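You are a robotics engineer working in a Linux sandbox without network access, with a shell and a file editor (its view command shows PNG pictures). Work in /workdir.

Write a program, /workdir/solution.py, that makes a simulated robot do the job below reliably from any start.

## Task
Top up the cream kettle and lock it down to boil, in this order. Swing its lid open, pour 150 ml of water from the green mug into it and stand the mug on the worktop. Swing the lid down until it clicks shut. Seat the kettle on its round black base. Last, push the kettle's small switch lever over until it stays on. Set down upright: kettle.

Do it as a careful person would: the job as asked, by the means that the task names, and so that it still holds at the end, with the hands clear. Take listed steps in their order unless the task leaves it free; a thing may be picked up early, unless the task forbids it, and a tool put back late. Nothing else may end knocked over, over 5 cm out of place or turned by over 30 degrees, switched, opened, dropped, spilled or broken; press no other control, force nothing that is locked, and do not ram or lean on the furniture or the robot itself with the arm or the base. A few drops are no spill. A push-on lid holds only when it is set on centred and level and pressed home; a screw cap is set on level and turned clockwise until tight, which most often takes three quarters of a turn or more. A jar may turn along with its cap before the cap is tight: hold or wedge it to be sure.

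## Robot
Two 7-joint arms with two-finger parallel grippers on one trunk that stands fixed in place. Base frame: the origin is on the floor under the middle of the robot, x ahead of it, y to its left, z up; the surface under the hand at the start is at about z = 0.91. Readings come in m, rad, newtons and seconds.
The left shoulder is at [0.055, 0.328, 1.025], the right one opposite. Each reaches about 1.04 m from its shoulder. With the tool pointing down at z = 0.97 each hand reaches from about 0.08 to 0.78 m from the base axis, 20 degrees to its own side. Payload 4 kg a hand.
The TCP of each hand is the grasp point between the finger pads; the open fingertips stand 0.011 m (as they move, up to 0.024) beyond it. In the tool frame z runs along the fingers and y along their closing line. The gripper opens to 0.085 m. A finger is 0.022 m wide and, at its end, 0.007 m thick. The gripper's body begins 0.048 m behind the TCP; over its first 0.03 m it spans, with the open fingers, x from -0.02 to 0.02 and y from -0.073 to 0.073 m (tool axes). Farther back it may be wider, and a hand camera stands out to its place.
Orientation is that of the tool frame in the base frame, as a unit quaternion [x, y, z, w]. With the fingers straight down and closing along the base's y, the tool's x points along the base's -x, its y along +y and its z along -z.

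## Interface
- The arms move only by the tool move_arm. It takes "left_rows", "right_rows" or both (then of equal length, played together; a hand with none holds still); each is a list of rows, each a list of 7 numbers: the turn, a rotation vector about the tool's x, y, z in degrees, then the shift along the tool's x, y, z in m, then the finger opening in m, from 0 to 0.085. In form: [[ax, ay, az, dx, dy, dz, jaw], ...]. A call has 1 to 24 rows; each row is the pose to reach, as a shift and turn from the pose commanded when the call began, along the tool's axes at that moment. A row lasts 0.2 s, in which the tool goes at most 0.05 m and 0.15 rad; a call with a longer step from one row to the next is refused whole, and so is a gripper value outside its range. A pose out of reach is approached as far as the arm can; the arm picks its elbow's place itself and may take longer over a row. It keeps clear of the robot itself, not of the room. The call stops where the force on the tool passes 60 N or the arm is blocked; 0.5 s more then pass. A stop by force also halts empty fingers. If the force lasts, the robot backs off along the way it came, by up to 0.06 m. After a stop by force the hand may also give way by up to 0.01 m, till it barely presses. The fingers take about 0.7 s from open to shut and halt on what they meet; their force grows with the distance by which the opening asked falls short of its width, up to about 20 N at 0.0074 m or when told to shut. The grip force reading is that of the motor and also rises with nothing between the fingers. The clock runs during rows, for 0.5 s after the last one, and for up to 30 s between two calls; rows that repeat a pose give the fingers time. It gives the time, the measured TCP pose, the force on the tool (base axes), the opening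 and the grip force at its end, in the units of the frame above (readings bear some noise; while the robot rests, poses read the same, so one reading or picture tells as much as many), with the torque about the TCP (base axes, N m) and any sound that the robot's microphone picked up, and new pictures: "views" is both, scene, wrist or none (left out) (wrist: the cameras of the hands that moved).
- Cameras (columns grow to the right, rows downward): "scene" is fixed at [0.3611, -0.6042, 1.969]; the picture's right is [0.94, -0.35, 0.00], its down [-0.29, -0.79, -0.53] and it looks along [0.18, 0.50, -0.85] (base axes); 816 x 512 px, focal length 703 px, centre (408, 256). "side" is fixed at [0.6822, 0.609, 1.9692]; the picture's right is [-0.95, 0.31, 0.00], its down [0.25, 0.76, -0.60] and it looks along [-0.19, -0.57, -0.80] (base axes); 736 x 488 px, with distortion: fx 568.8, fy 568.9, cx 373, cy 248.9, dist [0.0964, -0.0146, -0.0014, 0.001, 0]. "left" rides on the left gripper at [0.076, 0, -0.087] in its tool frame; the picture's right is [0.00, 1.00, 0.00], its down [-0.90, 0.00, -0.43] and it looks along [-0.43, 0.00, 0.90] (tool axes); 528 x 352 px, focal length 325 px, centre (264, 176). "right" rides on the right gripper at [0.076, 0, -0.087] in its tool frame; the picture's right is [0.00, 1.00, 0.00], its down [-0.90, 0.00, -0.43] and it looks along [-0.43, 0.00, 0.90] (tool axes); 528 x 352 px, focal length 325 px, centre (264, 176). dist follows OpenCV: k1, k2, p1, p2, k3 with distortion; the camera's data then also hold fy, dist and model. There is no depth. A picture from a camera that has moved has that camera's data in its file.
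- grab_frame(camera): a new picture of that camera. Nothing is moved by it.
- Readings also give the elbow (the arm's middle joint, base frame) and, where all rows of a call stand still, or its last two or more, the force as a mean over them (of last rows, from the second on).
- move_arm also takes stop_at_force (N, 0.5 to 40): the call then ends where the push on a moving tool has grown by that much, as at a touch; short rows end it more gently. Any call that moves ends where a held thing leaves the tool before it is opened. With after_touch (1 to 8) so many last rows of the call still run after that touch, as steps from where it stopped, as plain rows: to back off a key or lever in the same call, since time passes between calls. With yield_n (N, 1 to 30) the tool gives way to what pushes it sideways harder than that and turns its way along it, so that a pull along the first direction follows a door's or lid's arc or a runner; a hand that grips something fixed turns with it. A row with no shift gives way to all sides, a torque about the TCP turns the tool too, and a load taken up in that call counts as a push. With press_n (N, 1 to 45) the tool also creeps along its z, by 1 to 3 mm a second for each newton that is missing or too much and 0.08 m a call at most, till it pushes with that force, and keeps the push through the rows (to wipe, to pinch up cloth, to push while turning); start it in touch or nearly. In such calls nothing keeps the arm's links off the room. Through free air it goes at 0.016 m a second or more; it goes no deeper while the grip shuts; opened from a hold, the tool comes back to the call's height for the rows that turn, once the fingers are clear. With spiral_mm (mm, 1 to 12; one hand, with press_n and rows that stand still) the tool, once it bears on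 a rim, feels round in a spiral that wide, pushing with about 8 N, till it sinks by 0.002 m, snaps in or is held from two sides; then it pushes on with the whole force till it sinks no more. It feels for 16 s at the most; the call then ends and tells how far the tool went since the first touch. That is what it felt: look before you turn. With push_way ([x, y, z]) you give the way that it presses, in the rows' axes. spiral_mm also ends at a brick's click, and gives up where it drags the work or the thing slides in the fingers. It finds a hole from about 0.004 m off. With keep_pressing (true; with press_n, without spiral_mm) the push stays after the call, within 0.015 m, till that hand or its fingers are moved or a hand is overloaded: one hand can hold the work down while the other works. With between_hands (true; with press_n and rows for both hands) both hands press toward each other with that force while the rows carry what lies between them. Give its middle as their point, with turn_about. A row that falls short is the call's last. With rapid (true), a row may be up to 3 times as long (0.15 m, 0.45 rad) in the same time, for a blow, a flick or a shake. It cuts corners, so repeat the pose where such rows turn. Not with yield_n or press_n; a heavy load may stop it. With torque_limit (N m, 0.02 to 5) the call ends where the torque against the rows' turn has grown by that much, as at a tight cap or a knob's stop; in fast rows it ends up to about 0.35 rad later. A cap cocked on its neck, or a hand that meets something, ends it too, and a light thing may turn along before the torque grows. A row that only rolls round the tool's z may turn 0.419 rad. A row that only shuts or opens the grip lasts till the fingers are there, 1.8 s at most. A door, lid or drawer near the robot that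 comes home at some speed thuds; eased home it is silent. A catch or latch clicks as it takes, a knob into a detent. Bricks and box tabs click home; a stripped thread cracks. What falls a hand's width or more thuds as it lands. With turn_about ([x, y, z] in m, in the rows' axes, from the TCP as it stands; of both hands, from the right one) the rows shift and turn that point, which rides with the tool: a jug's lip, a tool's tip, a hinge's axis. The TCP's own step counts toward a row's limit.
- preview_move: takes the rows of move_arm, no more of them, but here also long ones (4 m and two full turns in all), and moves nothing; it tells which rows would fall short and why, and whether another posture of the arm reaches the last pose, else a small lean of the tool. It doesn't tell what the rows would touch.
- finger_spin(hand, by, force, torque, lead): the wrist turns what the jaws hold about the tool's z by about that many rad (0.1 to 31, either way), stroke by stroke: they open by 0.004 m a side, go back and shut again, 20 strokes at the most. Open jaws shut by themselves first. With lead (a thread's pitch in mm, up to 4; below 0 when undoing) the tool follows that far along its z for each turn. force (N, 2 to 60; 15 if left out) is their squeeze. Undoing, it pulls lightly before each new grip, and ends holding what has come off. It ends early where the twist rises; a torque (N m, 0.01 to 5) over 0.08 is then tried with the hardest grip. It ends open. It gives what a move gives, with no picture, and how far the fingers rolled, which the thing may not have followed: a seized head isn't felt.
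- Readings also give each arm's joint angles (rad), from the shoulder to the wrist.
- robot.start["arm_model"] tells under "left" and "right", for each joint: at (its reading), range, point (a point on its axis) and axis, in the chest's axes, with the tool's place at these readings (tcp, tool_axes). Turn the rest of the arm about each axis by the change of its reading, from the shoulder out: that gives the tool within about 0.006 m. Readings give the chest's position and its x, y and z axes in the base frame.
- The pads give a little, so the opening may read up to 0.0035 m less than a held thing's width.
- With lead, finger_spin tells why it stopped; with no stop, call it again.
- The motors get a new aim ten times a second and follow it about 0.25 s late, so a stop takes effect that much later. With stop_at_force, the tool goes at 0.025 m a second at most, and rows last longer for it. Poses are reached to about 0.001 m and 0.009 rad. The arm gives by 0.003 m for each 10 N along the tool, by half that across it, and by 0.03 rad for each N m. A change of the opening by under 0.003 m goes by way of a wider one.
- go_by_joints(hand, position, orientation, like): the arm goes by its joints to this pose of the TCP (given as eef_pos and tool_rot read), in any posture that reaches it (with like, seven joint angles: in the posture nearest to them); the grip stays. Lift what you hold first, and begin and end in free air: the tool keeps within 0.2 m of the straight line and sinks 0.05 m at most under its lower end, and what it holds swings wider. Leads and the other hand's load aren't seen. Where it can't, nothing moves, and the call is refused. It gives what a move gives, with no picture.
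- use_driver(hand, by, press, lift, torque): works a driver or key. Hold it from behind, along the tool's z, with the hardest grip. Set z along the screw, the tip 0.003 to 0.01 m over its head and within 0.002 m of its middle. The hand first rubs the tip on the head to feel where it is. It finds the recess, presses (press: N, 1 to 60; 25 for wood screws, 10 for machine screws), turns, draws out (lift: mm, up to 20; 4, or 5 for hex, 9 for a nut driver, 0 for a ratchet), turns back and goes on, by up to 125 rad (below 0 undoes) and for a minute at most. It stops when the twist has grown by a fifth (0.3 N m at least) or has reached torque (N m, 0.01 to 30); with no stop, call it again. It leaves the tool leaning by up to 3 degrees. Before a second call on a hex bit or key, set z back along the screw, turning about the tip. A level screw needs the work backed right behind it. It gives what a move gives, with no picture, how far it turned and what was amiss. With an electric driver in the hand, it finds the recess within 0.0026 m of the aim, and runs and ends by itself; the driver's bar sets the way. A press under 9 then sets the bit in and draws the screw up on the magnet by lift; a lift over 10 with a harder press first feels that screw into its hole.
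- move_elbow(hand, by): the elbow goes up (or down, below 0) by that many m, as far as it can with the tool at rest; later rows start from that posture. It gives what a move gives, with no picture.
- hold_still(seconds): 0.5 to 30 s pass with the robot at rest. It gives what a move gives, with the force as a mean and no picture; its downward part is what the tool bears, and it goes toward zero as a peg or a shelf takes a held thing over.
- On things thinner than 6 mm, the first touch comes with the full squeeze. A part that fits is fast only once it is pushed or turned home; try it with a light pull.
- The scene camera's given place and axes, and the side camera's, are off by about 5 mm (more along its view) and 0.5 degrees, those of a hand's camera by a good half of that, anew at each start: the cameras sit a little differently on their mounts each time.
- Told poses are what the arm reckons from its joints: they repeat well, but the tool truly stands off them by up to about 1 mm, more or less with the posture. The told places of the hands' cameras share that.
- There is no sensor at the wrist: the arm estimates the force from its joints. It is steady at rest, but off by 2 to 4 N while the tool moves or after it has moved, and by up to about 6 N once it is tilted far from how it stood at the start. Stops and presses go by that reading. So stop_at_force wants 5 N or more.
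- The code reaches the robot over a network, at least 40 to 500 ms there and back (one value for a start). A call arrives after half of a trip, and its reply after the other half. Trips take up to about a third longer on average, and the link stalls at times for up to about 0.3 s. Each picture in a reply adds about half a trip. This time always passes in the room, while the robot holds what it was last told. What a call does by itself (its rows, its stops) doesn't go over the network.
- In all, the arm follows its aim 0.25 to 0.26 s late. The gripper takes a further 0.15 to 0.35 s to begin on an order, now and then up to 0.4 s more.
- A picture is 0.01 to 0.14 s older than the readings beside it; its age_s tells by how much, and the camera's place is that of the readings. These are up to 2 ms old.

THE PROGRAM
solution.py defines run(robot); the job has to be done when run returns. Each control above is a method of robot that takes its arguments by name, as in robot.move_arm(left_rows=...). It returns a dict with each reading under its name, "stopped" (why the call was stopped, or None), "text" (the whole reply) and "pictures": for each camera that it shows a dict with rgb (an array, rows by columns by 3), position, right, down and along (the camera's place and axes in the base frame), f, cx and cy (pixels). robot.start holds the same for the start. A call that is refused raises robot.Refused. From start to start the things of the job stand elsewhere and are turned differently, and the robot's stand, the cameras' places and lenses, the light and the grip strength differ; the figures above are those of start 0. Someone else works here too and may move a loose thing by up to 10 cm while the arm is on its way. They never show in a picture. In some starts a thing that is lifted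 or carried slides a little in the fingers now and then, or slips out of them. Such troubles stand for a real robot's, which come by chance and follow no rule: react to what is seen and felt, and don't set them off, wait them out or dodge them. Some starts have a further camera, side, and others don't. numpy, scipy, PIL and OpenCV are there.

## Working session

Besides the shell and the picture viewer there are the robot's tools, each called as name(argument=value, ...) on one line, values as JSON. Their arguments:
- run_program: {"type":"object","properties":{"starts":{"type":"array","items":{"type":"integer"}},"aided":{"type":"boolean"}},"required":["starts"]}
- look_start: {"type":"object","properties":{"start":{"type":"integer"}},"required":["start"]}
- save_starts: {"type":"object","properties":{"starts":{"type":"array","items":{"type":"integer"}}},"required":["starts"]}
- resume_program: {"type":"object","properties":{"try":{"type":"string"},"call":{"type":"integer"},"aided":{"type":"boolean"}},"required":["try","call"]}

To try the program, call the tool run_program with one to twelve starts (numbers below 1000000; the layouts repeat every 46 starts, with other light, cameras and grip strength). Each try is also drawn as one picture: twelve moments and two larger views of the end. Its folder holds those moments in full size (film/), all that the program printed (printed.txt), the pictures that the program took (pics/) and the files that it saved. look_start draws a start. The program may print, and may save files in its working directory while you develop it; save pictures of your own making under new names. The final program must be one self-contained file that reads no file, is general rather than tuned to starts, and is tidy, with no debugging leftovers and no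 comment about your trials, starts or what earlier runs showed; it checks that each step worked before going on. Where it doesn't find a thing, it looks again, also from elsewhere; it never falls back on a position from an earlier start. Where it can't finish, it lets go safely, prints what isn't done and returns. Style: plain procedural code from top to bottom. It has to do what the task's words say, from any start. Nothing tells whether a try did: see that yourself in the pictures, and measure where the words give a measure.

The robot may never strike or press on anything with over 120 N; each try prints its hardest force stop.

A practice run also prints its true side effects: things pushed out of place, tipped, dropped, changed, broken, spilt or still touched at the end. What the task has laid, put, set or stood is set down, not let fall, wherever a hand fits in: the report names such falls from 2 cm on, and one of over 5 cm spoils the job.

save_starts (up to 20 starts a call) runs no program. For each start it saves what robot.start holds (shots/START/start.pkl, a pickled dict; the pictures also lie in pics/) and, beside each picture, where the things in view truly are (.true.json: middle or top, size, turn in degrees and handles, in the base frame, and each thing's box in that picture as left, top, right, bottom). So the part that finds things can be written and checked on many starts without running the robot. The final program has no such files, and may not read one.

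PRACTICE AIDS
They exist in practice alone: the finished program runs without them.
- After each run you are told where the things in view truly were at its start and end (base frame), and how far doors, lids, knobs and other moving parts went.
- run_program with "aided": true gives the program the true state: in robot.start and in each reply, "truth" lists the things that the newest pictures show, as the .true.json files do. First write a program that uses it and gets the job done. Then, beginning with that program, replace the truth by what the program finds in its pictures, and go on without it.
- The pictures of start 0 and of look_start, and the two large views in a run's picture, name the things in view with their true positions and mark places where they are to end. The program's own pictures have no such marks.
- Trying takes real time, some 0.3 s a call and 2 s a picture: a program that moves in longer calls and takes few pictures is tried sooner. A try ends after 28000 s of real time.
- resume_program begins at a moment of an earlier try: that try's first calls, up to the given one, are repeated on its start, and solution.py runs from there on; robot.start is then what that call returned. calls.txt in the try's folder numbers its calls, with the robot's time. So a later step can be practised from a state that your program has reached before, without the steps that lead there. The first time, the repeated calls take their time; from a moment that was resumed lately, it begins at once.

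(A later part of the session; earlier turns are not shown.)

```bash
cd /workdir/dev/src; cat 60_plan.py
```

```text
# ---------------------------------------------------------------- ways to do each step
# A grip is a tool pose in the frame of the thing that is gripped. Each planner gives the plans that one hand
# can carry out; a path begins with a far and a near place to look from, followed by the grip.

def new_plan(path, cost=0.0, **details):
    return SimpleNamespace(path=path, cost=cost, **details)


def cheapest(plans):
    return min(plans, key=lambda plan: plan.cost, default=new_plan([], np.inf))


def supposing(bot, **things):
    """The state as it would be if the things named stood as given, or were gone."""
    return changed(bot, things={name: pose for name, pose in {**bot.things, **things}.items() if pose is not None})


def best_plan(bot, planner, *arguments, **things):
    """The cheapest plan of either hand, the other one resting, if the things named stood as given."""
    plans = []
    for hand in HANDS:
        plans += planner(changed(supposing(bot, **things), joints={**bot.rest, hand: bot.joints[hand]}), hand, *arguments)
    return cheapest(plans)


def way_in(pose, distance):
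    return [raised(backed(pose, distance + 0.03), 0.06), backed(pose, distance), pose]


def rooms_along(poses, balls, solids):
    return room_for(solids, apply(np.array([poses[0], *in_steps(poses, 0.03, 0.2)]), balls[:, :3]), balls[:, 3])


def passage_cost(poses, balls, solids, room=0.012):
    """What it costs to move a thing through the poses, keeping that much room unless it has less to begin with."""
    rooms = rooms_along(poses, balls, solids)
    spare = rooms.min() - min(room, rooms[0] - 0.004)
    return 2 * np.exp(-spare / 0.02) if spare > 0 else np.inf


def plan_view(bot, hand, target, distance):
    """Hold the hand's camera over a point."""
    plans = [new_plan([looking_at(target, course, np.radians(pitch), distance)], abs(pitch - 75) / 30)
             for course in degrees_range(0, 330, 30) for pitch in (55, 75)]
    return rate(bot, hand, plans, surroundings(bot, hand), JAW_OPEN)


def plan_lid(bot, hand, first, last):
    """Swing the lid by its knob, which pivots between the finger pads, from one angle to the other."""
    kettle, angles = bot.things["kettle"], np.linspace(first, last, 13)
    plans = []
    for course, shut, opened in itertools.product(degrees_range(0, 330, 30), (64, 90, 116), (64, 90, 116)):
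        pitches = np.radians(np.interp(angles, [0, LID_OPEN], [shut, opened]))
        arc = [lid_pose(kettle, angle) @ backed(tool_pose(KNOB, course, pitch), 0.0155)
               for angle, pitch in zip(angles, pitches)]
        plans.append(new_plan(way_in(arc[0], 0.05) + arc[1:-1] + way_in(arc[-1], 0.05)[::-1], 0.3 * abs(np.sin(course))))
    return rate(bot, hand, plans, surroundings(bot, hand, "kettle"), 0.045, kettle_solids(kettle, LID_OPEN))


def plan_slide(bot, hand, goal):
    """Slide and turn the kettle on the worktop by the top of its handle, or draw it nearer by its knob."""
    kettle = bot.things["kettle"]
    shift, short_way = place(goal) - place(kettle), wrap(yaw_of(goal) - yaw_of(kettle))
    pitches = (30, 50) if bot.lid else (55, 80, 105)
    grips = [(make_pose([0.092, 0, 0.181], AHEAD * np.radians(lean)) @ tool_pose(0 * UP, np.pi, np.radians(pitch), roll),
              abs(lean) / 80 + abs(pitch - 80) / 100)
             for pitch, lean, roll in itertools.product(pitches, (-40, -20, 0, 20, 40), (0, np.pi))]
    if not bot.lid and abs(short_way) < 0.3 and shift @ axis(kettle, 0) < 0:
        grips += [(backed(tool_pose(KNOB, course, np.radians(pitch)), 0.0165), 3.0)
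                  for course in degrees_range(-60, 60, 30) for pitch in (50, 64)]
    plans = []
    for turn in short_way + 2 * np.pi * np.array([-1, 0, 1]):
        if abs(turn) < np.radians(220):
            way = np.array([make_pose(place(kettle) + share * shift, UP * (yaw_of(kettle) + share * turn))
                            for share in np.linspace(0, 1, 11)])
            passage = passage_cost(way, kettle_balls(), things_solids(bot, "kettle"))
            plans += [new_plan([*way_in(kettle @ grip, 0.06), *way[1:-1] @ grip, *way_in(goal @ grip, 0.06)[::-1]],
                               cost + passage, thing="kettle", goal=goal) for grip, cost in grips]
    return rate(bot, hand, plans, surroundings(bot, hand, "kettle"), 0.05)


def mug_grip(course, pitch):
    return tool_pose([0, 0, np.interp(pitch, np.radians([20, 50]), [0.060, 0.074])], course, pitch)


@functools.cache
def courses_past_handle(pitch):
    """The courses along which the open hand can go round the mug's body."""
    return [course for course in degrees_range(-180, 165, 15)
            if rooms_along([backed(mug_grip(course, pitch), back) for back in (0, 0.02, 0.04, 0.06)],
                           hand_balls(JAW_OPEN), mug_solids(np.eye(4))[1:]).min() > 0.005]


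def plan_mug_shift(bot, hand, goal):
    """Stand the mug elsewhere, lifting it no higher than it must."""
    mug, plans = bot.things["mug"], []
    cost, lift = min((passage_cost([raised(mug, lift), raised(goal, lift)], mug_balls(), things_solids(bot, "mug")) + number,
                      lift) for number, lift in enumerate((0.015, 0.045)))
    for pitch in np.radians([35, 50, 65, 80]):
        for course in courses_past_handle(pitch):
            grip = mug_grip(course, pitch)
            up, down = ([*way_in(pose @ grip, 0.07), raised(pose @ grip, lift)] for pose in (mug, goal))
            plans.append(new_plan(up + down[::-1], cost, thing="mug", grip=grip, lift=lift, goal=goal))
    return rate(bot, hand, plans, surroundings(bot, hand, "mug"), JAW_OPEN)


def pouring_pose(kettle, direction, lip_bearing, tilt):
    """The mug tipped in a direction over the lip that lies at a bearing from its handle.

    Both its lip and its foot stay low over the kettle's mouth, since a slow trickle runs down its outside.
    """
    tilts = np.radians([0, 25, 45, 60, 72])
    ahead = np.interp(tilt, tilts, [0.010, 0.014, 0.019, 0.017, 0.019])
    foot = np.interp(tilt, tilts, [0.030, 0.018, 0.007, 0.008, 0.009])
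    lip = apply(kettle, UP * (KETTLE_RIM_Z + foot + MUG_HEIGHT * np.cos(tilt))) + ahead * heading(direction)
    return (make_pose(lip, UP * direction) @ make_pose(turn=LEFT * tilt)
            @ make_pose([-MUG_RADIUS, 0, -MUG_HEIGHT], -UP * lip_bearing))


def plan_pour(bot, hand):
    """Take the mug round its body from the side and tip it into the open kettle, between the fingers."""
    mug, kettle = bot.things["mug"], bot.things["kettle"]
    solids = surroundings(bot, hand, "mug", "kettle") + kettle_solids(kettle, LID_OPEN)
    picks, tips, plans = [], [], []
    for course in courses_past_handle(POUR_PITCH):
        grip = mug_grip(course, POUR_PITCH)
        picks.append(new_plan(way_in(mug @ grip, 0.07) + [raised(mug @ grip, MUG_LIFT)], course=course, grip=grip))
    picks = rate(bot, hand, picks, solids, JAW_OPEN)
    for side, aside in itertools.product(degrees_range(-45, 45, 15), degrees_range(-30, 30, 10)) if picks else ():
        direction = yaw_of(kettle) + side / 2 + aside
        path = [pouring_pose(kettle, direction, side, tilt) @ mug_grip(0, POUR_PITCH)
                for tilt in np.radians([80, 60, 45, 25, 0])]
        tips.append(new_plan(path, direction=direction, side=side))
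    for pick, tip in itertools.product(picks, rate(bot, hand, tips, solids, JAW_OPEN, load=MUG_LOAD)):
        lip = pick.course + tip.side
        if abs(wrap(lip)) > np.radians(69):
            plans.append(changed(pick, path=pick.path + tip.path[::-1], direction=tip.direction, lip=lip,
                                 cost=pick.cost + tip.cost + 0.3 * abs(wrap(tip.direction - lip - yaw_of(mug)))))
    in_the_way = things_solids(bot, "mug", "kettle") + lid_solids(kettle, LID_OPEN)
    plans = [changed(plan, cost=passage_cost(plan.path[3:] @ np.linalg.inv(plan.grip), mug_balls(), in_the_way))
             for plan in sorted(plans, key=lambda plan: plan.cost)[:60]]
    return rate(bot, hand, plans, solids, JAW_OPEN, load=MUG_LOAD)


def plan_press(bot, hand):
    """Push the lever's paddle down with the tips of the shut fingers."""
    kettle = bot.things["kettle"]
    lever = lever_pose(kettle, 0)
    plans = []
    for aside, pitch in itertools.product(degrees_range(-90, 90, 30), np.radians([35, 50, 65])):
        tip = tool_pose(LEVER_PADDLE, np.pi + aside, pitch)
        touch = lever @ tip @ make_pose([0.011, 0, -fingertip(0)])
        near = raised(backed(touch, 0.03), 0.015)
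        path = [raised(backed(near, 0.05), 0.05), near, raised(touch, 0.012), touch]
        if rooms_along(path, palm_balls(0), kettle_solids(kettle, 0)).min() > 0.012:
            plans.append(new_plan(path, 0.2 * abs(aside) + abs(pitch - np.radians(50))))
    return rate(bot, hand, plans, surroundings(bot, hand, "kettle", "base"), 0, kettle_solids(kettle, 0))


def plug_bearing(bot):
    return bearing(apply(bot.things["kitchen"], PLUG) - place(bot.things["base"]))


def landing_beside(bot, cord):
    """The least offset from the base at which the kettle can come down beside the cord's points."""
    offsets = (np.arange(0.01, 0.15, 0.004)[:, None, None] * heading(degrees_range(0, 350, 10))).reshape(-1, 3)
    room = room_for(things_solids(bot, "kettle", "mug", "base"), offsets[:, None] + place(seat_pose(bot, 0)), np.array([0.078]))
    clear = np.linalg.norm((offsets[:, None] - cord)[..., :2], axis=-1).min(1) - 0.078
    return offsets[np.argmin(np.linalg.norm(offsets, axis=1) - 5 * np.minimum(clear, 0.02) - 10 * np.minimum(room, 0.015))]


def plan_nudge(bot, hand, landing):
    """Draw the base a little from under its cord, with a fingertip in its dish on the side that is free."""
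    plug = plug_bearing(bot)
    side = np.sign(wrap(bearing(landing) - plug))
    first = place(seat_pose(bot, 0)) + 0.06 * heading(plug + side * np.radians(50))
    last = first + 0.055 * heading(plug + side * np.radians(122))
    plans = []
    for course, pitch in itertools.product(degrees_range(0, 330, 30), np.radians([45, 60, 75])):
        a, b = (tool_pose(tip, course, pitch) @ make_pose([0.011, 0, -fingertip(0)]) for tip in (first, last))
        plans.append(new_plan([raised(a, 0.12), raised(a, 0.06), raised(a, 0.008), a, b, raised(b, 0.1)], 2 * np.cos(pitch)))
    return rate(bot, hand, plans, surroundings(bot, hand, "base"), 0)


def hook_grip(side, roll):
    """Both fingers through the handle, to be spread; rolled, they bear against the handle's top and the body."""
    rise = HOOK_RISE * roll / HOOK_ROLL
    return make_pose([0.091, 0.005 * side, 0.110 + rise], LEFT * roll) @ pose_along(0 * UP, side * LEFT, AHEAD)


def seat_pose(bot, yaw):
    return standing(*place(bot.things["base"])[:2], yaw, BASE_SEAT_Z)


def lever_costs(bot):
    """For each way that the kettle may face on its base, how hard the lever is to reach."""
    return {yaw: best_plan(bot, plan_press, kettle=seat_pose(bot, yaw), mug=None).cost
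            for yaw in degrees_range(0, 340, 20)}


def carrying_way(bot, yaw, height):
    """The kettle's way onto its base at a height over the worktop, straight or bowed round what stands near."""
    kettle, seat, in_the_way = bot.things["kettle"], seat_pose(bot, yaw), things_solids(bot, "kettle", "base")
    landing = make_pose(0 * UP if bot.landing is None else bot.landing) @ seat
    seated_body = np.array([[0, 0, 0.025, 0.086], [0, 0, 0.155, 0.078]])
    room = min(0.012, rooms_along([landing, seat], seated_body, things_solids(bot, "kettle", "base", "mug")).min())
    shift, turn = place(landing) - place(kettle), wrap(yaw - yaw_of(kettle))
    ways = []
    for bow in (0, 0.2, -0.2):
        middle = place(kettle) + 0.6 * shift + bow * np.cross(UP, shift)
        stations = [standing(*at[:2], yaw_of(kettle) + share * turn, height)
                    for at, share in ((place(kettle), 0), (middle, 0.6), (place(landing), 1))]
        stations = np.array([*stations, landing, seat])
        ways.append(new_plan(stations, abs(bow) + 4 * height + passage_cost(stations, kettle_balls(), in_the_way, room)))
        if ways[0].cost < 4 * height + 0.2:
            break
    return cheapest(ways)


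def plan_carry(bot, hand, levers):
    """Carry the kettle by its handle to the base, and turn it so that the lever can be reached there."""
    kettle, plans = bot.things["kettle"], []
    for yaw, height in itertools.product(levers, (0.08, 0.125)):
        if np.isfinite(levers[yaw]) and abs(wrap(yaw - yaw_of(kettle))) < np.radians(150):
            way = carrying_way(bot, yaw, height)
            for side in (-1, 1):
                ends = (way_in(pose @ hook_grip(side, 0), 0.06) for pose in (kettle, way.path[-1]))
                path = [*next(ends), *way.path @ hook_grip(side, HOOK_ROLL), *next(ends)[::-1]]
                plans.append(new_plan(path, way.cost + 0.5 * levers[yaw], side=side, yaw=yaw))
    return rate(bot, hand, plans, surroundings(bot, hand, "kettle"), 0.06, load=KETTLE_LOAD)


# ---------------------------------------------------------------- where to put things

def free_spots(bot, name, wished, turn, count):
    """The poses nearest to the wished x, y and yaw at which the kettle or the mug stands free on the worktop."""
    balls, border = (kettle_balls(), 0.11) if name == "kettle" else (mug_balls(), 0.07)
    solids, corner = things_solids(bot, name), np.linalg.inv(bot.things["kitchen"])
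    shifts = np.arange(-6, 7) * 0.055
    changes = np.array(list(itertools.product(shifts, shifts, {0, -turn, turn})))
    spots = []
    for change in sorted(changes, key=lambda change: np.linalg.norm(change * [1, 1, 0.2])):
        spot = standing(*(wished + change))
        depth, across, _ = apply(corner, place(spot))
        if depth > border and SINK[0, 1] + border < across < -border and rooms_along([spot], balls, solids)[0] > 0.03:
            spots.append(spot)
        if len(spots) == count:
            break
    return spots


def first_good(options, good):
    """The first option that costs less than good, which grows as the search goes on; else the cheapest."""
    seen = []
    for option in options:
        seen.append(option)
        if cheapest(seen).cost < good + 0.1 * len(seen):
            break
    return cheapest(seen)


def filling_places(bot, levers, count):
    """Places for the kettle, its present one first, each with the cost of filling it there and carrying it off."""
    for number, kettle in enumerate([bot.things["kettle"], *free_spots(bot, "kettle", HANDY_KETTLE, 0.26, count)]):
        cost = best_plan(bot, plan_pour, kettle=kettle).cost + (number > 0)
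        if np.isfinite(cost):
            cost += best_plan(bot, plan_lid, 0, LID_OPEN, kettle=kettle).cost
            cost += 0.4 * min(best_plan(bot, plan_carry, levers, kettle=kettle).cost, 5)
        yield new_plan([], cost, goal=kettle)


def mug_shifts(bot, levers):
    """Ways to stand the mug where it is easier to pour from, each with the cost of the filling that follows."""
    for spot in free_spots(bot, "mug", HANDY_MUG, 0.4, 30):
        plan = best_plan(bot, plan_mug_shift, spot)
        if plan.cost < 5:
            filling = first_good(filling_places(supposing(bot, mug=spot), levers, 4), 6)
            yield changed(plan, cost=0.3 * plan.cost + 0.7 + filling.cost)


def slides_toward(bot, goal):
    """The slide that brings the kettle to the goal, then those from whose end a second one does."""
    yield best_plan(bot, plan_slide, goal)
    for spot in free_spots(bot, "kettle", TURNING_PLACE, 0, 6):
        for turn in degrees_range(0, 330, 30):
            stop = standing(*place(spot)[:2], yaw_of(bot.things["kettle"]) + turn)
            plan = best_plan(bot, plan_slide, stop)
            if np.isfinite(plan.cost):
                yield changed(plan, cost=plan.cost + min(best_plan(bot, plan_slide, goal, kettle=stop).cost, 8))


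def move_before_filling(bot):
    """The next move of the mug or the kettle that the filling calls for, or None."""
    levers = lever_costs(bot)
    filling = first_good(filling_places(bot, levers, 12), 6)
    if filling.cost > 7:
        shift = first_good(mug_shifts(bot, levers), 7.5)
        if shift.cost < filling.cost:
            return shift
    if filling.goal is not bot.things["kettle"]:
        slide = first_good(slides_toward(bot, filling.goal), 3.5)
        if np.isfinite(slide.cost):
            return slide
    return None


def slides_for_carrying(bot, levers):
    """Slides of the kettle, each with the cost of carrying it to its base afterwards."""
    for spot in free_spots(bot, "kettle", HANDY_KETTLE, 0.4, 24):
        cost = best_plan(bot, plan_carry, levers, kettle=spot, mug=None).cost
        if np.isfinite(cost):
            hindrance = min(best_plan(bot, plan_carry, levers, kettle=spot).cost - cost, 2)
            slide = best_plan(bot, plan_slide, spot)
            yield changed(slide, cost=cost + 0.4 * (hindrance + slide.cost))


def shifts_for_carrying(bot, levers):
    """Shifts of the mug, each with the cost of carrying the kettle to its base afterwards."""
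    mug = bot.things["mug"]
    for spot in free_spots(bot, "mug", (*place(mug)[:2], yaw_of(mug)), 0, 120)[3::3]:
        cost = best_plan(bot, plan_carry, levers, mug=spot).cost
        if np.isfinite(cost):
            shift = best_plan(bot, plan_mug_shift, spot)
            yield changed(shift, cost=cost + 0.4 * shift.cost)


def move_before_carrying(bot):
    """The next move of the kettle or the mug that the carrying calls for, or None."""
    levers = lever_costs(bot)
    at_once, unhindered = (best_plan(bot, plan_carry, levers, mug=mug).cost for mug in (bot.things["mug"], None))
    if unhindered > 4:
        slide = first_good(slides_for_carrying(bot, levers), 3.6)
        if slide.cost < unhindered - 0.3:
            return slide
    if at_once > max(4, unhindered + 1):
        shift = first_good(shifts_for_carrying(bot, levers), unhindered + 0.9)
        if shift.cost < at_once:
            return shift
    return None
```

```bash
cd /workdir/dev; cat build.sh dbg.py spyrun.py sub.py; cat mock.py stub.py t_job.py
```

```text
#!/bin/bash
# build.sh [extra dev files...]  : concatenates dev/src/*.py (+ extras) into solution.py
cd /workdir; python3 - "$@" <<'P'
import sys,glob
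parts=[open(f).read().strip('\n') for f in sorted(glob.glob('dev/src/*.py'))+sys.argv[1:]]
open('solution.py','w').write('\n\n\n'.join(parts)+'\n')
P
python3 -m py_compile solution.py
# ---- development only
import builtins as _b, time as _time, pickle as _pickle, sys as _sys
_log=open('log.txt','w')
np.set_printoptions(suppress=True,precision=4,linewidth=200)
def dbg(*a): _b.print(*a,file=_log,flush=True)
TRUTH={}
def _things(r):
    for t in r.get('truth',None) or []:
        TRUTH[t['name']+(' top' if 'top' in t else '')]=t
class Spy:
    def __init__(s,robot):
        s.r=robot; s.start=dict(robot.start); s.t0=_time.time()
        if 'arm_model' not in s.start: dbg('no arm model'); s.start['arm_model']=_pickle.load(open('/workdir/shots/0/start.pkl','rb'))['arm_model']
        s.Refused=robot.Refused; s.n=0; s.hs=HANDS; _things(robot.start); s.last=robot.start
    def __getattr__(s,name):
        def call(**k):
            who=[]; f=_sys._getframe(1)
            while f and f.f_code.co_name!='run': who.append(f.f_code.co_name); f=f.f_back
            who=[w for w in who if w not in('play','glide','travel','go_to','<listcomp>','<genexpr>')][:2]
            try: r=getattr(s.r,name)(**k)
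            except s.Refused as e: dbg('  REFUSED',name,who,e); raise
            s.n+=1; _things(r)
            if name=='grab_frame':
                _pickle.dump(dict(cam=k['camera'],pic=dict(r['pictures'][k['camera']]),last={a:b for a,b in s.last.items() if a not in('pictures','truth')},truth=dict(TRUTH),fresh=[t['name'] for t in r.get('truth',None) or []],who=who),open(f"g{s.n:03d}_{k['camera']}.pkl",'wb'))
            if 't' in r:
                s.last=r
                hs=[k['hand']] if 'hand' in k else [h for h in HANDS if h+'_rows' in k] or s.hs
                s.hs=hs
                extra=[l for l in r['text'].split('\n') if not l.startswith(('left_','right_','chest','t:','left joints','right joints','stops so','hardest'))]
                for h in hs:
                    dbg(f"  #{s.n} {r['t']} ({_time.time()-s.t0:.0f}) {name[:2]} {'<'.join(who)} {h[0]}",r[h+'_eef_pos'],'F',r.get(h+'_mean force',r[h+'_ft_force']),'T',r[h+'_wrist_torque'],'w',r[h+'_gripper_width'],r[h+'_finger_force'],*(['dq',np.abs(np.array(k['like'])-r[h+'_joint angles']).max().round(2)] if 'like' in k else []),'q',np.round(r[h+'_joint angles'],2).tolist(),*extra)
            return r
        return call
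KP=np.array([[0.0315,0,0.098],[0.1251,0,0.113],[0.0616,0,0.199],[0.0359,-0.0625,0.022],[-0.0128,0,0.222]])
def true_kettle():
    T=TRUTH; M=KP.copy(); M[4]=apply(turn_about(HINGE,LEFT*np.radians(T['kettle lid']['now'])),M[4])
    P=np.array([T['kettle']['centre'],T['kettle']['handles'][0],T['kettle lid']['pivot'],T['kettle switch']['pivot'] if 'kettle switch' in T else [0,0,0],T['kettle lid']['handles'][0]])
    if abs(np.linalg.norm(P[3]-P[0])-np.linalg.norm(M[3]-M[0]))>0.0015 or abs(np.linalg.norm(P[3]-P[1])-np.linalg.norm(M[3]-M[1]))>0.0015: P=P[[0,1,2,4]];M=M[[0,1,2,4]]
    R=Rotation.align_vectors(P-P.mean(0),M-M.mean(0))[0]
    if T['kettle']['tilt']==0: R=Rotation.from_euler('z',R.as_euler('ZYX')[0])
    return make_pose(P.mean(0)-R.apply(M.mean(0)),R.as_rotvec())
def show(pose): return f"{place(pose).round(4)} ypr {Rotation.from_matrix(pose[:3,:3]).as_euler('ZYX',degrees=True).round(1)}"
def true_things():
    T=TRUTH; m=T['mug']; y=np.radians(m['yaw']); c=np.array(m['centre'])-0.019*heading(y)
    C=np.array(T['microwave power dial']['centre'])-[0.36,0.527,0]+[0.228,0.3785,0]
    mill=T['pepper mill']['centre'] if 'pepper mill' in T else C+[0.52,-0.388,0]
    return dict(kettle=true_kettle(),mug=standing(c[0],c[1],y),base=standing(*T['kettle base top']['top'][:2]),kitchen=standing(C[0],C[1]),mill=standing(*mill[:2]))
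def preload(s):
    import json
    for c in['left','right','side','scene']: _things(dict(truth=json.load(open(f'/workdir/shots/{s}/pics/000_{c}.true.json'))['things']))
_run=run; _wake=wake; PRESET={}; MAXFAIL=[2]
def wake(robot):
    bot=_wake(robot); vars(bot).update(PRESET); return bot
def print(*a,**k):
    _b.print(*a,**k); dbg('PRINT',*a)
    if str(a[0]).startswith('Could not'):
        MAXFAIL[0]-=1
        if MAXFAIL[0]<0: raise KeyboardInterrupt
def run(robot):
    try: _run(Spy(robot))
    except KeyboardInterrupt: _b.print('dev abort')
def sub(p,*pairs):
    p='/workdir/dev/src/'+p; s=open(p).read()
    for a,b in zip(pairs[::2],pairs[1::2]):
        assert s.count(a)==1,(p,a,s.count(a)); s=s.replace(a,b)
    open(p,'w').write(s)
def redef(p,name,text):
    import re
    p='/workdir/dev/src/'+p; s=open(p).read().rstrip('\n')+'\n\n\n'
    m=re.search(r'^def '+name+r'\(.*?\n\n\n',s,re.S|re.M); assert m,name
    open(p,'w').write((s[:m.start()]+(text.strip('\n')+'\n\n\n' if text else '')+s[m.end():]).rstrip('\n')+'\n')
import sys,pickle,json,os,importlib.util,numpy as np
from scipy.spatial.transform import Rotation
sys.path.insert(0,'/workdir/dev')
def load_solution(path=os.environ.get('SOL','/workdir/solution.py')):
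    os.makedirs('/tmp/mock',exist_ok=True); os.chdir('/tmp/mock')
    sp=importlib.util.spec_from_file_location('sol',path); m=importlib.util.module_from_spec(sp); sp.loader.exec_module(m); return m
def start_of(s):
    d=pickle.load(open(f'/workdir/shots/{s}/start.pkl','rb')); d['truth']=[]
    for c in['left','right','side','scene']: d['truth']+=json.load(open(f'/workdir/shots/{s}/pics/000_{c}.true.json'))['things']
    return d
class Mock:
    class Refused(Exception): pass
    def __init__(s,S,start):
        s.S=S; s.start=start_of(start); s.arm={h:S.read_arm(s.start,h) for h in S.HANDS}
        s.q={h:np.array(s.start[h+'_joint angles']) for h in S.HANDS}; s.w={h:0.085 for h in S.HANDS}; s.t=0
    def reply(s,text=''):
        r=dict(stopped=None,text=text,t=round(s.t,1),pictures={})
        for h in s.S.HANDS:
            T=s.S.forward(s.arm[h],s.q[h])[0][0]
            r.update({h+'_eef_pos':T[:3,3].round(4).tolist(),h+'_tool_rot':Rotation.from_matrix(T[:3,:3]).as_quat().tolist(),h+'_joint angles':s.q[h].tolist(),h+'_gripper_width':s.w[h],h+'_ft_force':[0,0,0],h+'_wrist_torque':[0,0,0],h+'_finger_force':0})
        return r
    def move_arm(s,**k):
        text=''
        for h in s.S.HANDS:
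            if h+'_rows' in k:
                T0=s.S.forward(s.arm[h],s.q[h])[0][0]
                for row in k[h+'_rows']:
                    q,miss=s.S.follow(s.arm[h],s.q[h][None],T0@s.S.make_pose(row[3:6],np.radians(row[:3])),4); s.q[h]=q[0]; s.w[h]=row[6]; s.t+=0.2
                    if miss[0]>0.003 or (np.abs(q[0])>3.05).any(): text='out of reach'
        return s.reply(text)
    def go_by_joints(s,hand,like,**k): s.q[hand]=np.array(like); s.t+=3; return s.reply()
    def hold_still(s,**k): return s.reply()
    def grab_frame(s,camera): return dict(stopped=None,text='',pictures={camera:s.start['pictures'][camera]})
if __name__=='__main__':
    S=load_solution()
    for st in sys.argv[1:]:
        try: S.TRUTH.clear(); S.run(Mock(S,int(st))); print(st,'ok',end='; ')
        except AssertionError as e: print(st,'no',e,end='; ')
def resumed(S,run,call):
    import re
    m=Mock(S,int(run.split('start')[1].split('_')[0])%46)
    for l in open(f'/workdir/runs/{run}/log.txt'):
        g=re.match(r' +#(\d+) .*? ([lr]) \[.* w ([\d.]+) .* q (\[[^]]*\])',l)
        if g and int(g[1])<=call: h={'l':'left','r':'right'}[g[2]]; m.q[h]=np.array(eval(g[4])); m.w[h]=float(g[3])
    m.start.update({k:v for k,v in m.reply().items() if k!='pictures'}); return m
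def why(S,arm,q,path,solids,balls):
    """follow a path from q; report the worst clearance, miss and joint slack"""
    q=q[None].copy(); worst=(1,); miss=0; slack=(9,)
    for n,T in enumerate([path[0]]+S.in_steps(path,0.05,0.25)):
        q,m=S.follow(arm,q,T,3); miss=max(miss,m[0]); t,p,a=S.forward(arm,q)
        lc,lr=S.link_balls(p,a); C=np.vstack([S.apply(t[0],balls[:,:3]),lc[0]]); R=np.r_[balls[:,3],lr+0.015]
        for i,so in enumerate(solids):
            d=S.distance_to(so,C)-R; j=d.argmin(); worst=min(worst,(round(float(d[j]),3),'step',n,'solid',i,so[0],S.place(so[1]).round(2).tolist(),balls[j].round(3).tolist() if j<len(balls) else 'link%d'%(j-len(balls))))
        sl=np.minimum(q[0]-arm.low,arm.high-q[0]); slack=min(slack,(round(float(sl.min()),2),'j%d'%(sl.argmin()+1),n))
    return worst,'miss',round(float(miss),3),slack
# ---- development only: vision by truth
_sys.path.insert(0,'/workdir/dev')
def off_seat(bot,k): return np.linalg.norm((place(k)-place(bot.things['base']))[:2])
def _state(bot):
    bot.lid=LID_OPEN*(TRUTH['kettle lid']['now']>40); bot.lever=LEVER_ON*(TRUTH.get('kettle switch',{'now':0})['now']>7)
    dbg('    K',show(true_kettle()),'lid',TRUTH['kettle lid']['now'],'sw',TRUTH.get('kettle switch',{}).get('now'),'M',TRUTH['mug']['centre'],TRUTH['mug']['yaw'],TRUTH['mug']['tilt'])
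def survey(bot):
    for c in bot.cameras: bot.robot.grab_frame(camera=c)
    T=true_things()
    for k in T:
        if k in bot.things and gap_between(T[k],bot.things[k])[0]>0.012: bot.seen_close.discard(k); dbg('    moved',k)
    bot.things=T; _state(bot)
def look(bot,hand,name):
    bot.robot.grab_frame(camera=hand); bot.things[name]=true_things()[name]; bot.seen_close.add(name); _state(bot)
def watch(bot,name):
    for c in bot.cameras: bot.robot.grab_frame(camera=c)
    if gap_between(true_things()[name],bot.things[name])[0]>0.012: raise Setback('moved')
def gauge(bot,hand,grip):
    import level
    c=dict(bot.robot.grab_frame(camera=hand)['pictures'][hand])
    for k in('position','right','down','along'): c[k]=np.array(c[k])
    M=bot.tool[hand]@np.linalg.inv(grip)
    p,z,x,e,e2,im=level.fit(c,apply(M,UP*0.095)); w=(0.089+z)*np.pi*0.035**2*1e6
    dbg('    gauge',p[:3]-apply(M,UP*0.095),np.degrees(p[3:]),'ml',w,x,'truth',TRUTH['mug']['centre'],TRUTH['mug']['tilt'],'exp',apply(M,[0.019,0,0.0475]))
    return grip,w
# dry run of the whole job on the kinematic mock, with an ideal world
from t_plan import *
def dry(s):
    S.TRUTH.clear(); m=Mock(S,s); W=dict(water=200,lid=0,lever=0)
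    def survey(bot):
        if not bot.things: bot.things=S.true_things()
    def look(bot,hand,name): bot.seen_close.add(name)
    def tip(bot,*a): S._tip(bot,*a); W['water']=50
    def swing(bot,a): S._swing(bot,a); bot.lid=S.LID_OPEN*(a>0); bot.clicks=a<0
    def sw(bot): S._sw(bot); bot.lever=1
    def note(bot,r):
        S._note(bot,r)
        for h in S.HANDS: bot.force[h]=np.array([0,0,-300*r[h+'_eef_pos'][2]])
        return r
    S.survey,S.look,S.watch,S.check_hold,S.gauge,S.tip_mug,S.swing_lid,S.switch_on,S.note=survey,look,lambda *a:0,lambda *a:0,lambda b,h,g:(g,W['water']),tip,swing,sw,note
    S.MAXFAIL[0]=1; t=time.time(); print(s,end=' '); S.run(m); print('   sim',round(m.t),'cpu',round(time.time()-t),flush=True)
S._tip,S._swing,S._sw,S._note=S.tip_mug,S.swing_lid,S.switch_on,S.note
for s in map(int,sys.argv[1:]): dry(s)
```

```bash
cd /workdir/dev; cat e10.py; cat vis.py; cat t_c2.py t_v9.py t_plan.py; cat gl.py lg.sh; ls ../runs
```

```text
WAY={0.772:(-1,165),0.642:(1,172),0.856:(-1,155),0.695:(1,155),0.903:(-1,150),0.808:(1,145)}
PLUG=np.array([0.6,-0.3,0])
def plan_tow(bot,hand,side,goal):
    c=place(bot.things['base']); plug=apply(bot.things['kitchen'],PLUG); plans=[]
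    a0=bearing(plug-c)+side*0.87; a1=a0+side*((side*(bearing(goal-plug)-a0))%(2*np.pi))
    t=np.linspace(0,1,9)
    tips=c+(goal-c)*t[:,None]+0.06*heading(a0+(a1-a0)*np.sin(t*np.pi/2))+UP*BASE_SEAT_Z
    for course,pitch in itertools.product(degrees_range(0,330,30),np.radians([45,60,75])):
        path=[tool_pose(p,course,pitch)@make_pose([0.011,0,-fingertip(0)]) for p in tips]
        plans.append(new_plan([raised(path[0],0.1),raised(path[0],0.01),*path,raised(path[-1],0.1)],2*np.cos(pitch)))
    return rate(bot,hand,plans,surroundings(bot,hand,'base'),0)
def run(robot):
    bot=wake(Spy(robot)); bot.things=true_things(); bot.rest=dict(bot.joints)
    B=place(bot.things['base']); side,way=WAY[round(B[0],3)]
    plug=apply(bot.things['kitchen'],PLUG); goal=plug+max(0.33,np.linalg.norm(B-plug)+0.11)*heading(np.radians(way)); dbg(goal)
    plan=best_plan(bot,plan_tow,side,goal); dbg(plan.cost)
    begin(bot,plan,'cord'); h=plan.hand
    glide(bot,h,[plan.path[1]],speed=0.08); feel(bot,h,[raised(plan.path[2],-0.002)],6,speed=0.01)
    down=(bot.aim[h][:3,:3].T@-UP).tolist()
    for i in (3,5,7,9):
        dz=place(bot.aim[h])[2]-place(plan.path[2])[2]
        r=play(bot,h,in_steps([bot.aim[h],*[raised(p,dz) for p in plan.path[i:i+2]]],0.008,0.1),press_n=9,push_way=down); bot.aim[h]=bot.tool[h]
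        bot.robot.grab_frame(camera=h); dbg(TRUTH['kettle base top'])
    glide(bot,h,[plan.path[-1]],speed=0.06)
    glide(bot,h,[raised(plan.path[-1],0.08)],jaw=0.085); pause(bot,1); bot.robot.grab_frame(camera=h); dbg(TRUTH['kettle base top'])
# offline harness for the vision
import sys,time,os; sys.path.insert(0,'/workdir/dev')
from mock import *
import gl,cv2
S=load_solution()
class Fake:
    def __init__(s,start,pics): s.start=start; s.pics=pics
    def grab_frame(s,camera): return dict(pictures={camera:s.pics[camera]})
def bare(start,pics,last):
    bot=S.SimpleNamespace(robot=Fake(start,pics),arm={h:S.read_arm(start,h) for h in S.HANDS},joints={},tool={},width={},force={},clicks=0,things={},lid=0.0,lever=0.0,cameras=list(pics),mounts={},casts={},cord=None,plan=None)
    S.note(bot,last); bot.jaw=dict(bot.width); return bot
def from_start(s,cams=('scene','side','left','right')):
    st=start_of(s); S.TRUTH.clear(); S._things(st)
    return bare(st,{c:st['pictures'][c] for c in cams},st),S.true_things()
def from_grabs(G,s):
    S.TRUTH.clear(); S.TRUTH.update(G[-1]['truth'])
    return bare(start_of(0),{g['cam']:g['pic'] for g in G},G[-1]['last']),S.true_things()
R19=[2,32,33,3,6,12,18,10,24,7,8,27]
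def overlay(view,things,hiding=(),scale=2,crop=None,reach=0.003,g=0.7):
    e=S.outline(view,things,hiding); off,pl=S.find_edges(view,e,reach); px=S.project(view,e.points)
    im=gl.gam(np.clip(view.rgb,0,255),g); o=np.zeros(2)
    if crop is not None and len(px):
        q=px if crop is True else px[e.owners==crop]
        if len(q):
            o=np.maximum(q.min(0)-8,0).astype(int); hi=(q.max(0)+8).astype(int); im=im[o[1]:hi[1],o[0]:hi[0]]
    if scale>20: scale=scale/max(im.shape[:2])
    im=cv2.resize(im,None,fx=scale,fy=scale,interpolation=cv2.INTER_CUBIC)
    for p,a in zip((px-o+0.5)*scale-0.5,pl): cv2.circle(im,(int(round(p[0])),int(round(p[1]))),1,(0,255,255) if a>0.5 else (255,0,0),-1)
    return im
def err(a,b): return np.r_[(S.place(a)-S.place(b))[:2]*1000,np.degrees(S.wrap(S.yaw_of(a)-S.yaw_of(b)))].round(1)
def png_view(f,width=0.085):
    """a hand camera's picture alone: view, tool pose and finger blinds"""
    import cam
    c=cam.load('/workdir/runs/'+f.replace('/','/pics/')+'.png'); st=start_of(0); bot=bare(st,{'left':c},st); v=S.take_view(bot,'left')
    p0=st['pictures']['left']; cam0=S.pose_along(p0['position'],p0['along'],np.array(p0['right']))
    tool=v.pose@np.linalg.inv(cam0)@bot.tool['left']; bot.tool['left']=tool; bot.width['left']=width
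    return v,tool,S.blinds(bot)[:4],bot
from vis import *
tiles=[];lab=[]
for s in R19:
    G=gl.grabs(f'019_start{s}'); bot,T=from_grabs(G[:3],s); casts={}
    [S.take_view(bot,c) for c in bot.cameras]; casts=bot.casts
    for g in G[4:6]:
        bot,T=from_grabs([g],s); bot.casts=casts; v=S.take_view(bot,g['cam']); D=S.drawings(0,0)
        (b,),(v,),sc=S.fit([v],[T['base']],[D['base']],[S.STANDING_DOUBT],S.blinds(bot))
        P=S.place(b)+np.mgrid[0.13:-0.13:260j,0.13:-0.13:260j,0.02:1:1j][...,0].transpose(1,2,0)
        im=gl.gam(np.nan_to_num(S.colours_at(v,P)).clip(0,255),0.5); tiles.append(im); lab.append(f"{s} {np.degrees(np.arcsin(-v.pose[2,2])):.0f}")
gl.sheet(tiles,6,labels=lab)
from vis import *
rng=np.random.default_rng(0)
for f in [f'010_start5/0{n}_left' for n in (26,29,30,31,39,47,54,61,68,75,82)]+['012_start13/078_right','012_start13/024_right','012_start13/030_right','012_start13/092_right','012_start13/096_right']:
    v,tool,hid,bot=png_view(f,0.078)
    if '010' in f: bot.casts=png_view('010_start5/025_left')[3].casts
    else: bot.casts=png_view('012_start13/009_right')[3].casts
    m=S.make_pose(S.place(tool)-[0,0,0.074 if f[-9:] in('024_right','030_right') else 0.06]); out=[]
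    for k in range(5):
        mm=m if k==0 else S.make_pose(rng.normal(0,0.003,3)+[0,0,0.004])@S.turn_about(S.place(tool),rng.normal(0,0.05,3))@m
        try: g,w=S.gauge(bot,'left',np.linalg.inv(mm)@tool); M=tool@np.linalg.inv(g); out.append(f'{w:.0f} ({np.degrees(np.arccos(M[2,2])):.1f})')
        except S.Setback: out.append('none')
        if k==0: d=S.place(M)-S.place(m)
    print(f[-9:],d*1000,*out)
import sys,time; sys.path.insert(0,'/workdir/dev')
from mock import *
S=load_solution()
def bot_of(s):
    S.TRUTH.clear(); bot=S.wake(S.Spy(Mock(S,s))); bot.things=S.true_things(); bot.joints=dict(bot.rest); return bot
if __name__=='__main__':
  for s in map(int,sys.argv[1:]):
    bot=bot_of(s); T=bot.things; out=[]
    def tm(name,f):
        t=time.time(); r=f(); out.append(f"{name} {getattr(r,'hand','-')[0]} {getattr(r,'cost',0):.1f} ({time.time()-t:.1f})"); return r
    tm('lid',lambda:S.best_plan(bot,S.plan_lid,0,S.LID_OPEN)); p=tm('pour',lambda:S.best_plan(bot,S.plan_pour))
    lv=tm('lev',lambda:S.lever_costs(bot)); tm('carry',lambda:S.best_plan(bot,S.plan_carry,lv))
    print(s,'K',S.place(T['kettle'])[:2].round(2),round(np.degrees(S.yaw_of(T['kettle']))),'M',S.place(T['mug'])[:2].round(2),round(np.degrees(S.yaw_of(T['mug']))),'B',S.place(T['base'])[:2].round(2),*out,''.join(str(min(9,int(c))) if np.isfinite(c) else '.' for c in lv.values()),flush=True)
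import pickle,glob,numpy as np,cv2
def grabs(run):
    out=[]
    for f in sorted(glob.glob(f'/workdir/runs/{run}/g*.pkl')):
        g=pickle.load(open(f,'rb')); g['file']=f
        for k in('position','right','down','along'): g['pic'][k]=np.array(g['pic'][k])
        out.append(g)
    return out
def gam(im,g=0.55): return (255*(im/255.)**g).astype(np.uint8)
def sheet(tiles,cols,out='/workdir/view/a.png',labels=None):
    h=max(t.shape[0] for t in tiles); w=max(t.shape[1] for t in tiles)
    M=np.zeros((h*((len(tiles)+cols-1)//cols),w*cols,3),np.uint8)
    for k,t in enumerate(tiles):
        t=np.ascontiguousarray(t if t.ndim==3 else np.dstack([t]*3))
        if labels: cv2.putText(t,str(labels[k]),(2,14),0,0.5,(255,0,0),1)
        M[h*(k//cols):h*(k//cols)+t.shape[0],w*(k%cols):w*(k%cols)+t.shape[1]]=t
    cv2.imwrite(out,M[...,::-1])
#!/bin/bash
# lg.sh [run dir] [width]: compact log without travel
d=${1:-$(ls -d /workdir/runs/* | tail -1)}
sed -e 's/ q \[[^]]*\]//; s/ T \[[^]]*\]//; s/; the commanded pose is now the measured one//' $d/log.txt | tr -s ' ' | sed -z 's/\n K / K /g' | grep -v " go swing.* dq 0\.[01][0-9]*$" | cut -c1-${2:-230}
003_start0
004_start0
005_start0
006_start0
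007_start0
008_start20
009_start8
010_start5
011_start5
012_start13
013_start13
014_start13
015_start13
016_start13
017_start13
018_start13
019_start10
019_start12
019_start18
019_start2
019_start24
019_start27
019_start3
019_start32
019_start33
019_start6
019_start7
019_start8
020_start18
020_start2
020_start27
020_start33
021_start10
021_start12
021_start13
021_start18
021_start2
021_start3
```

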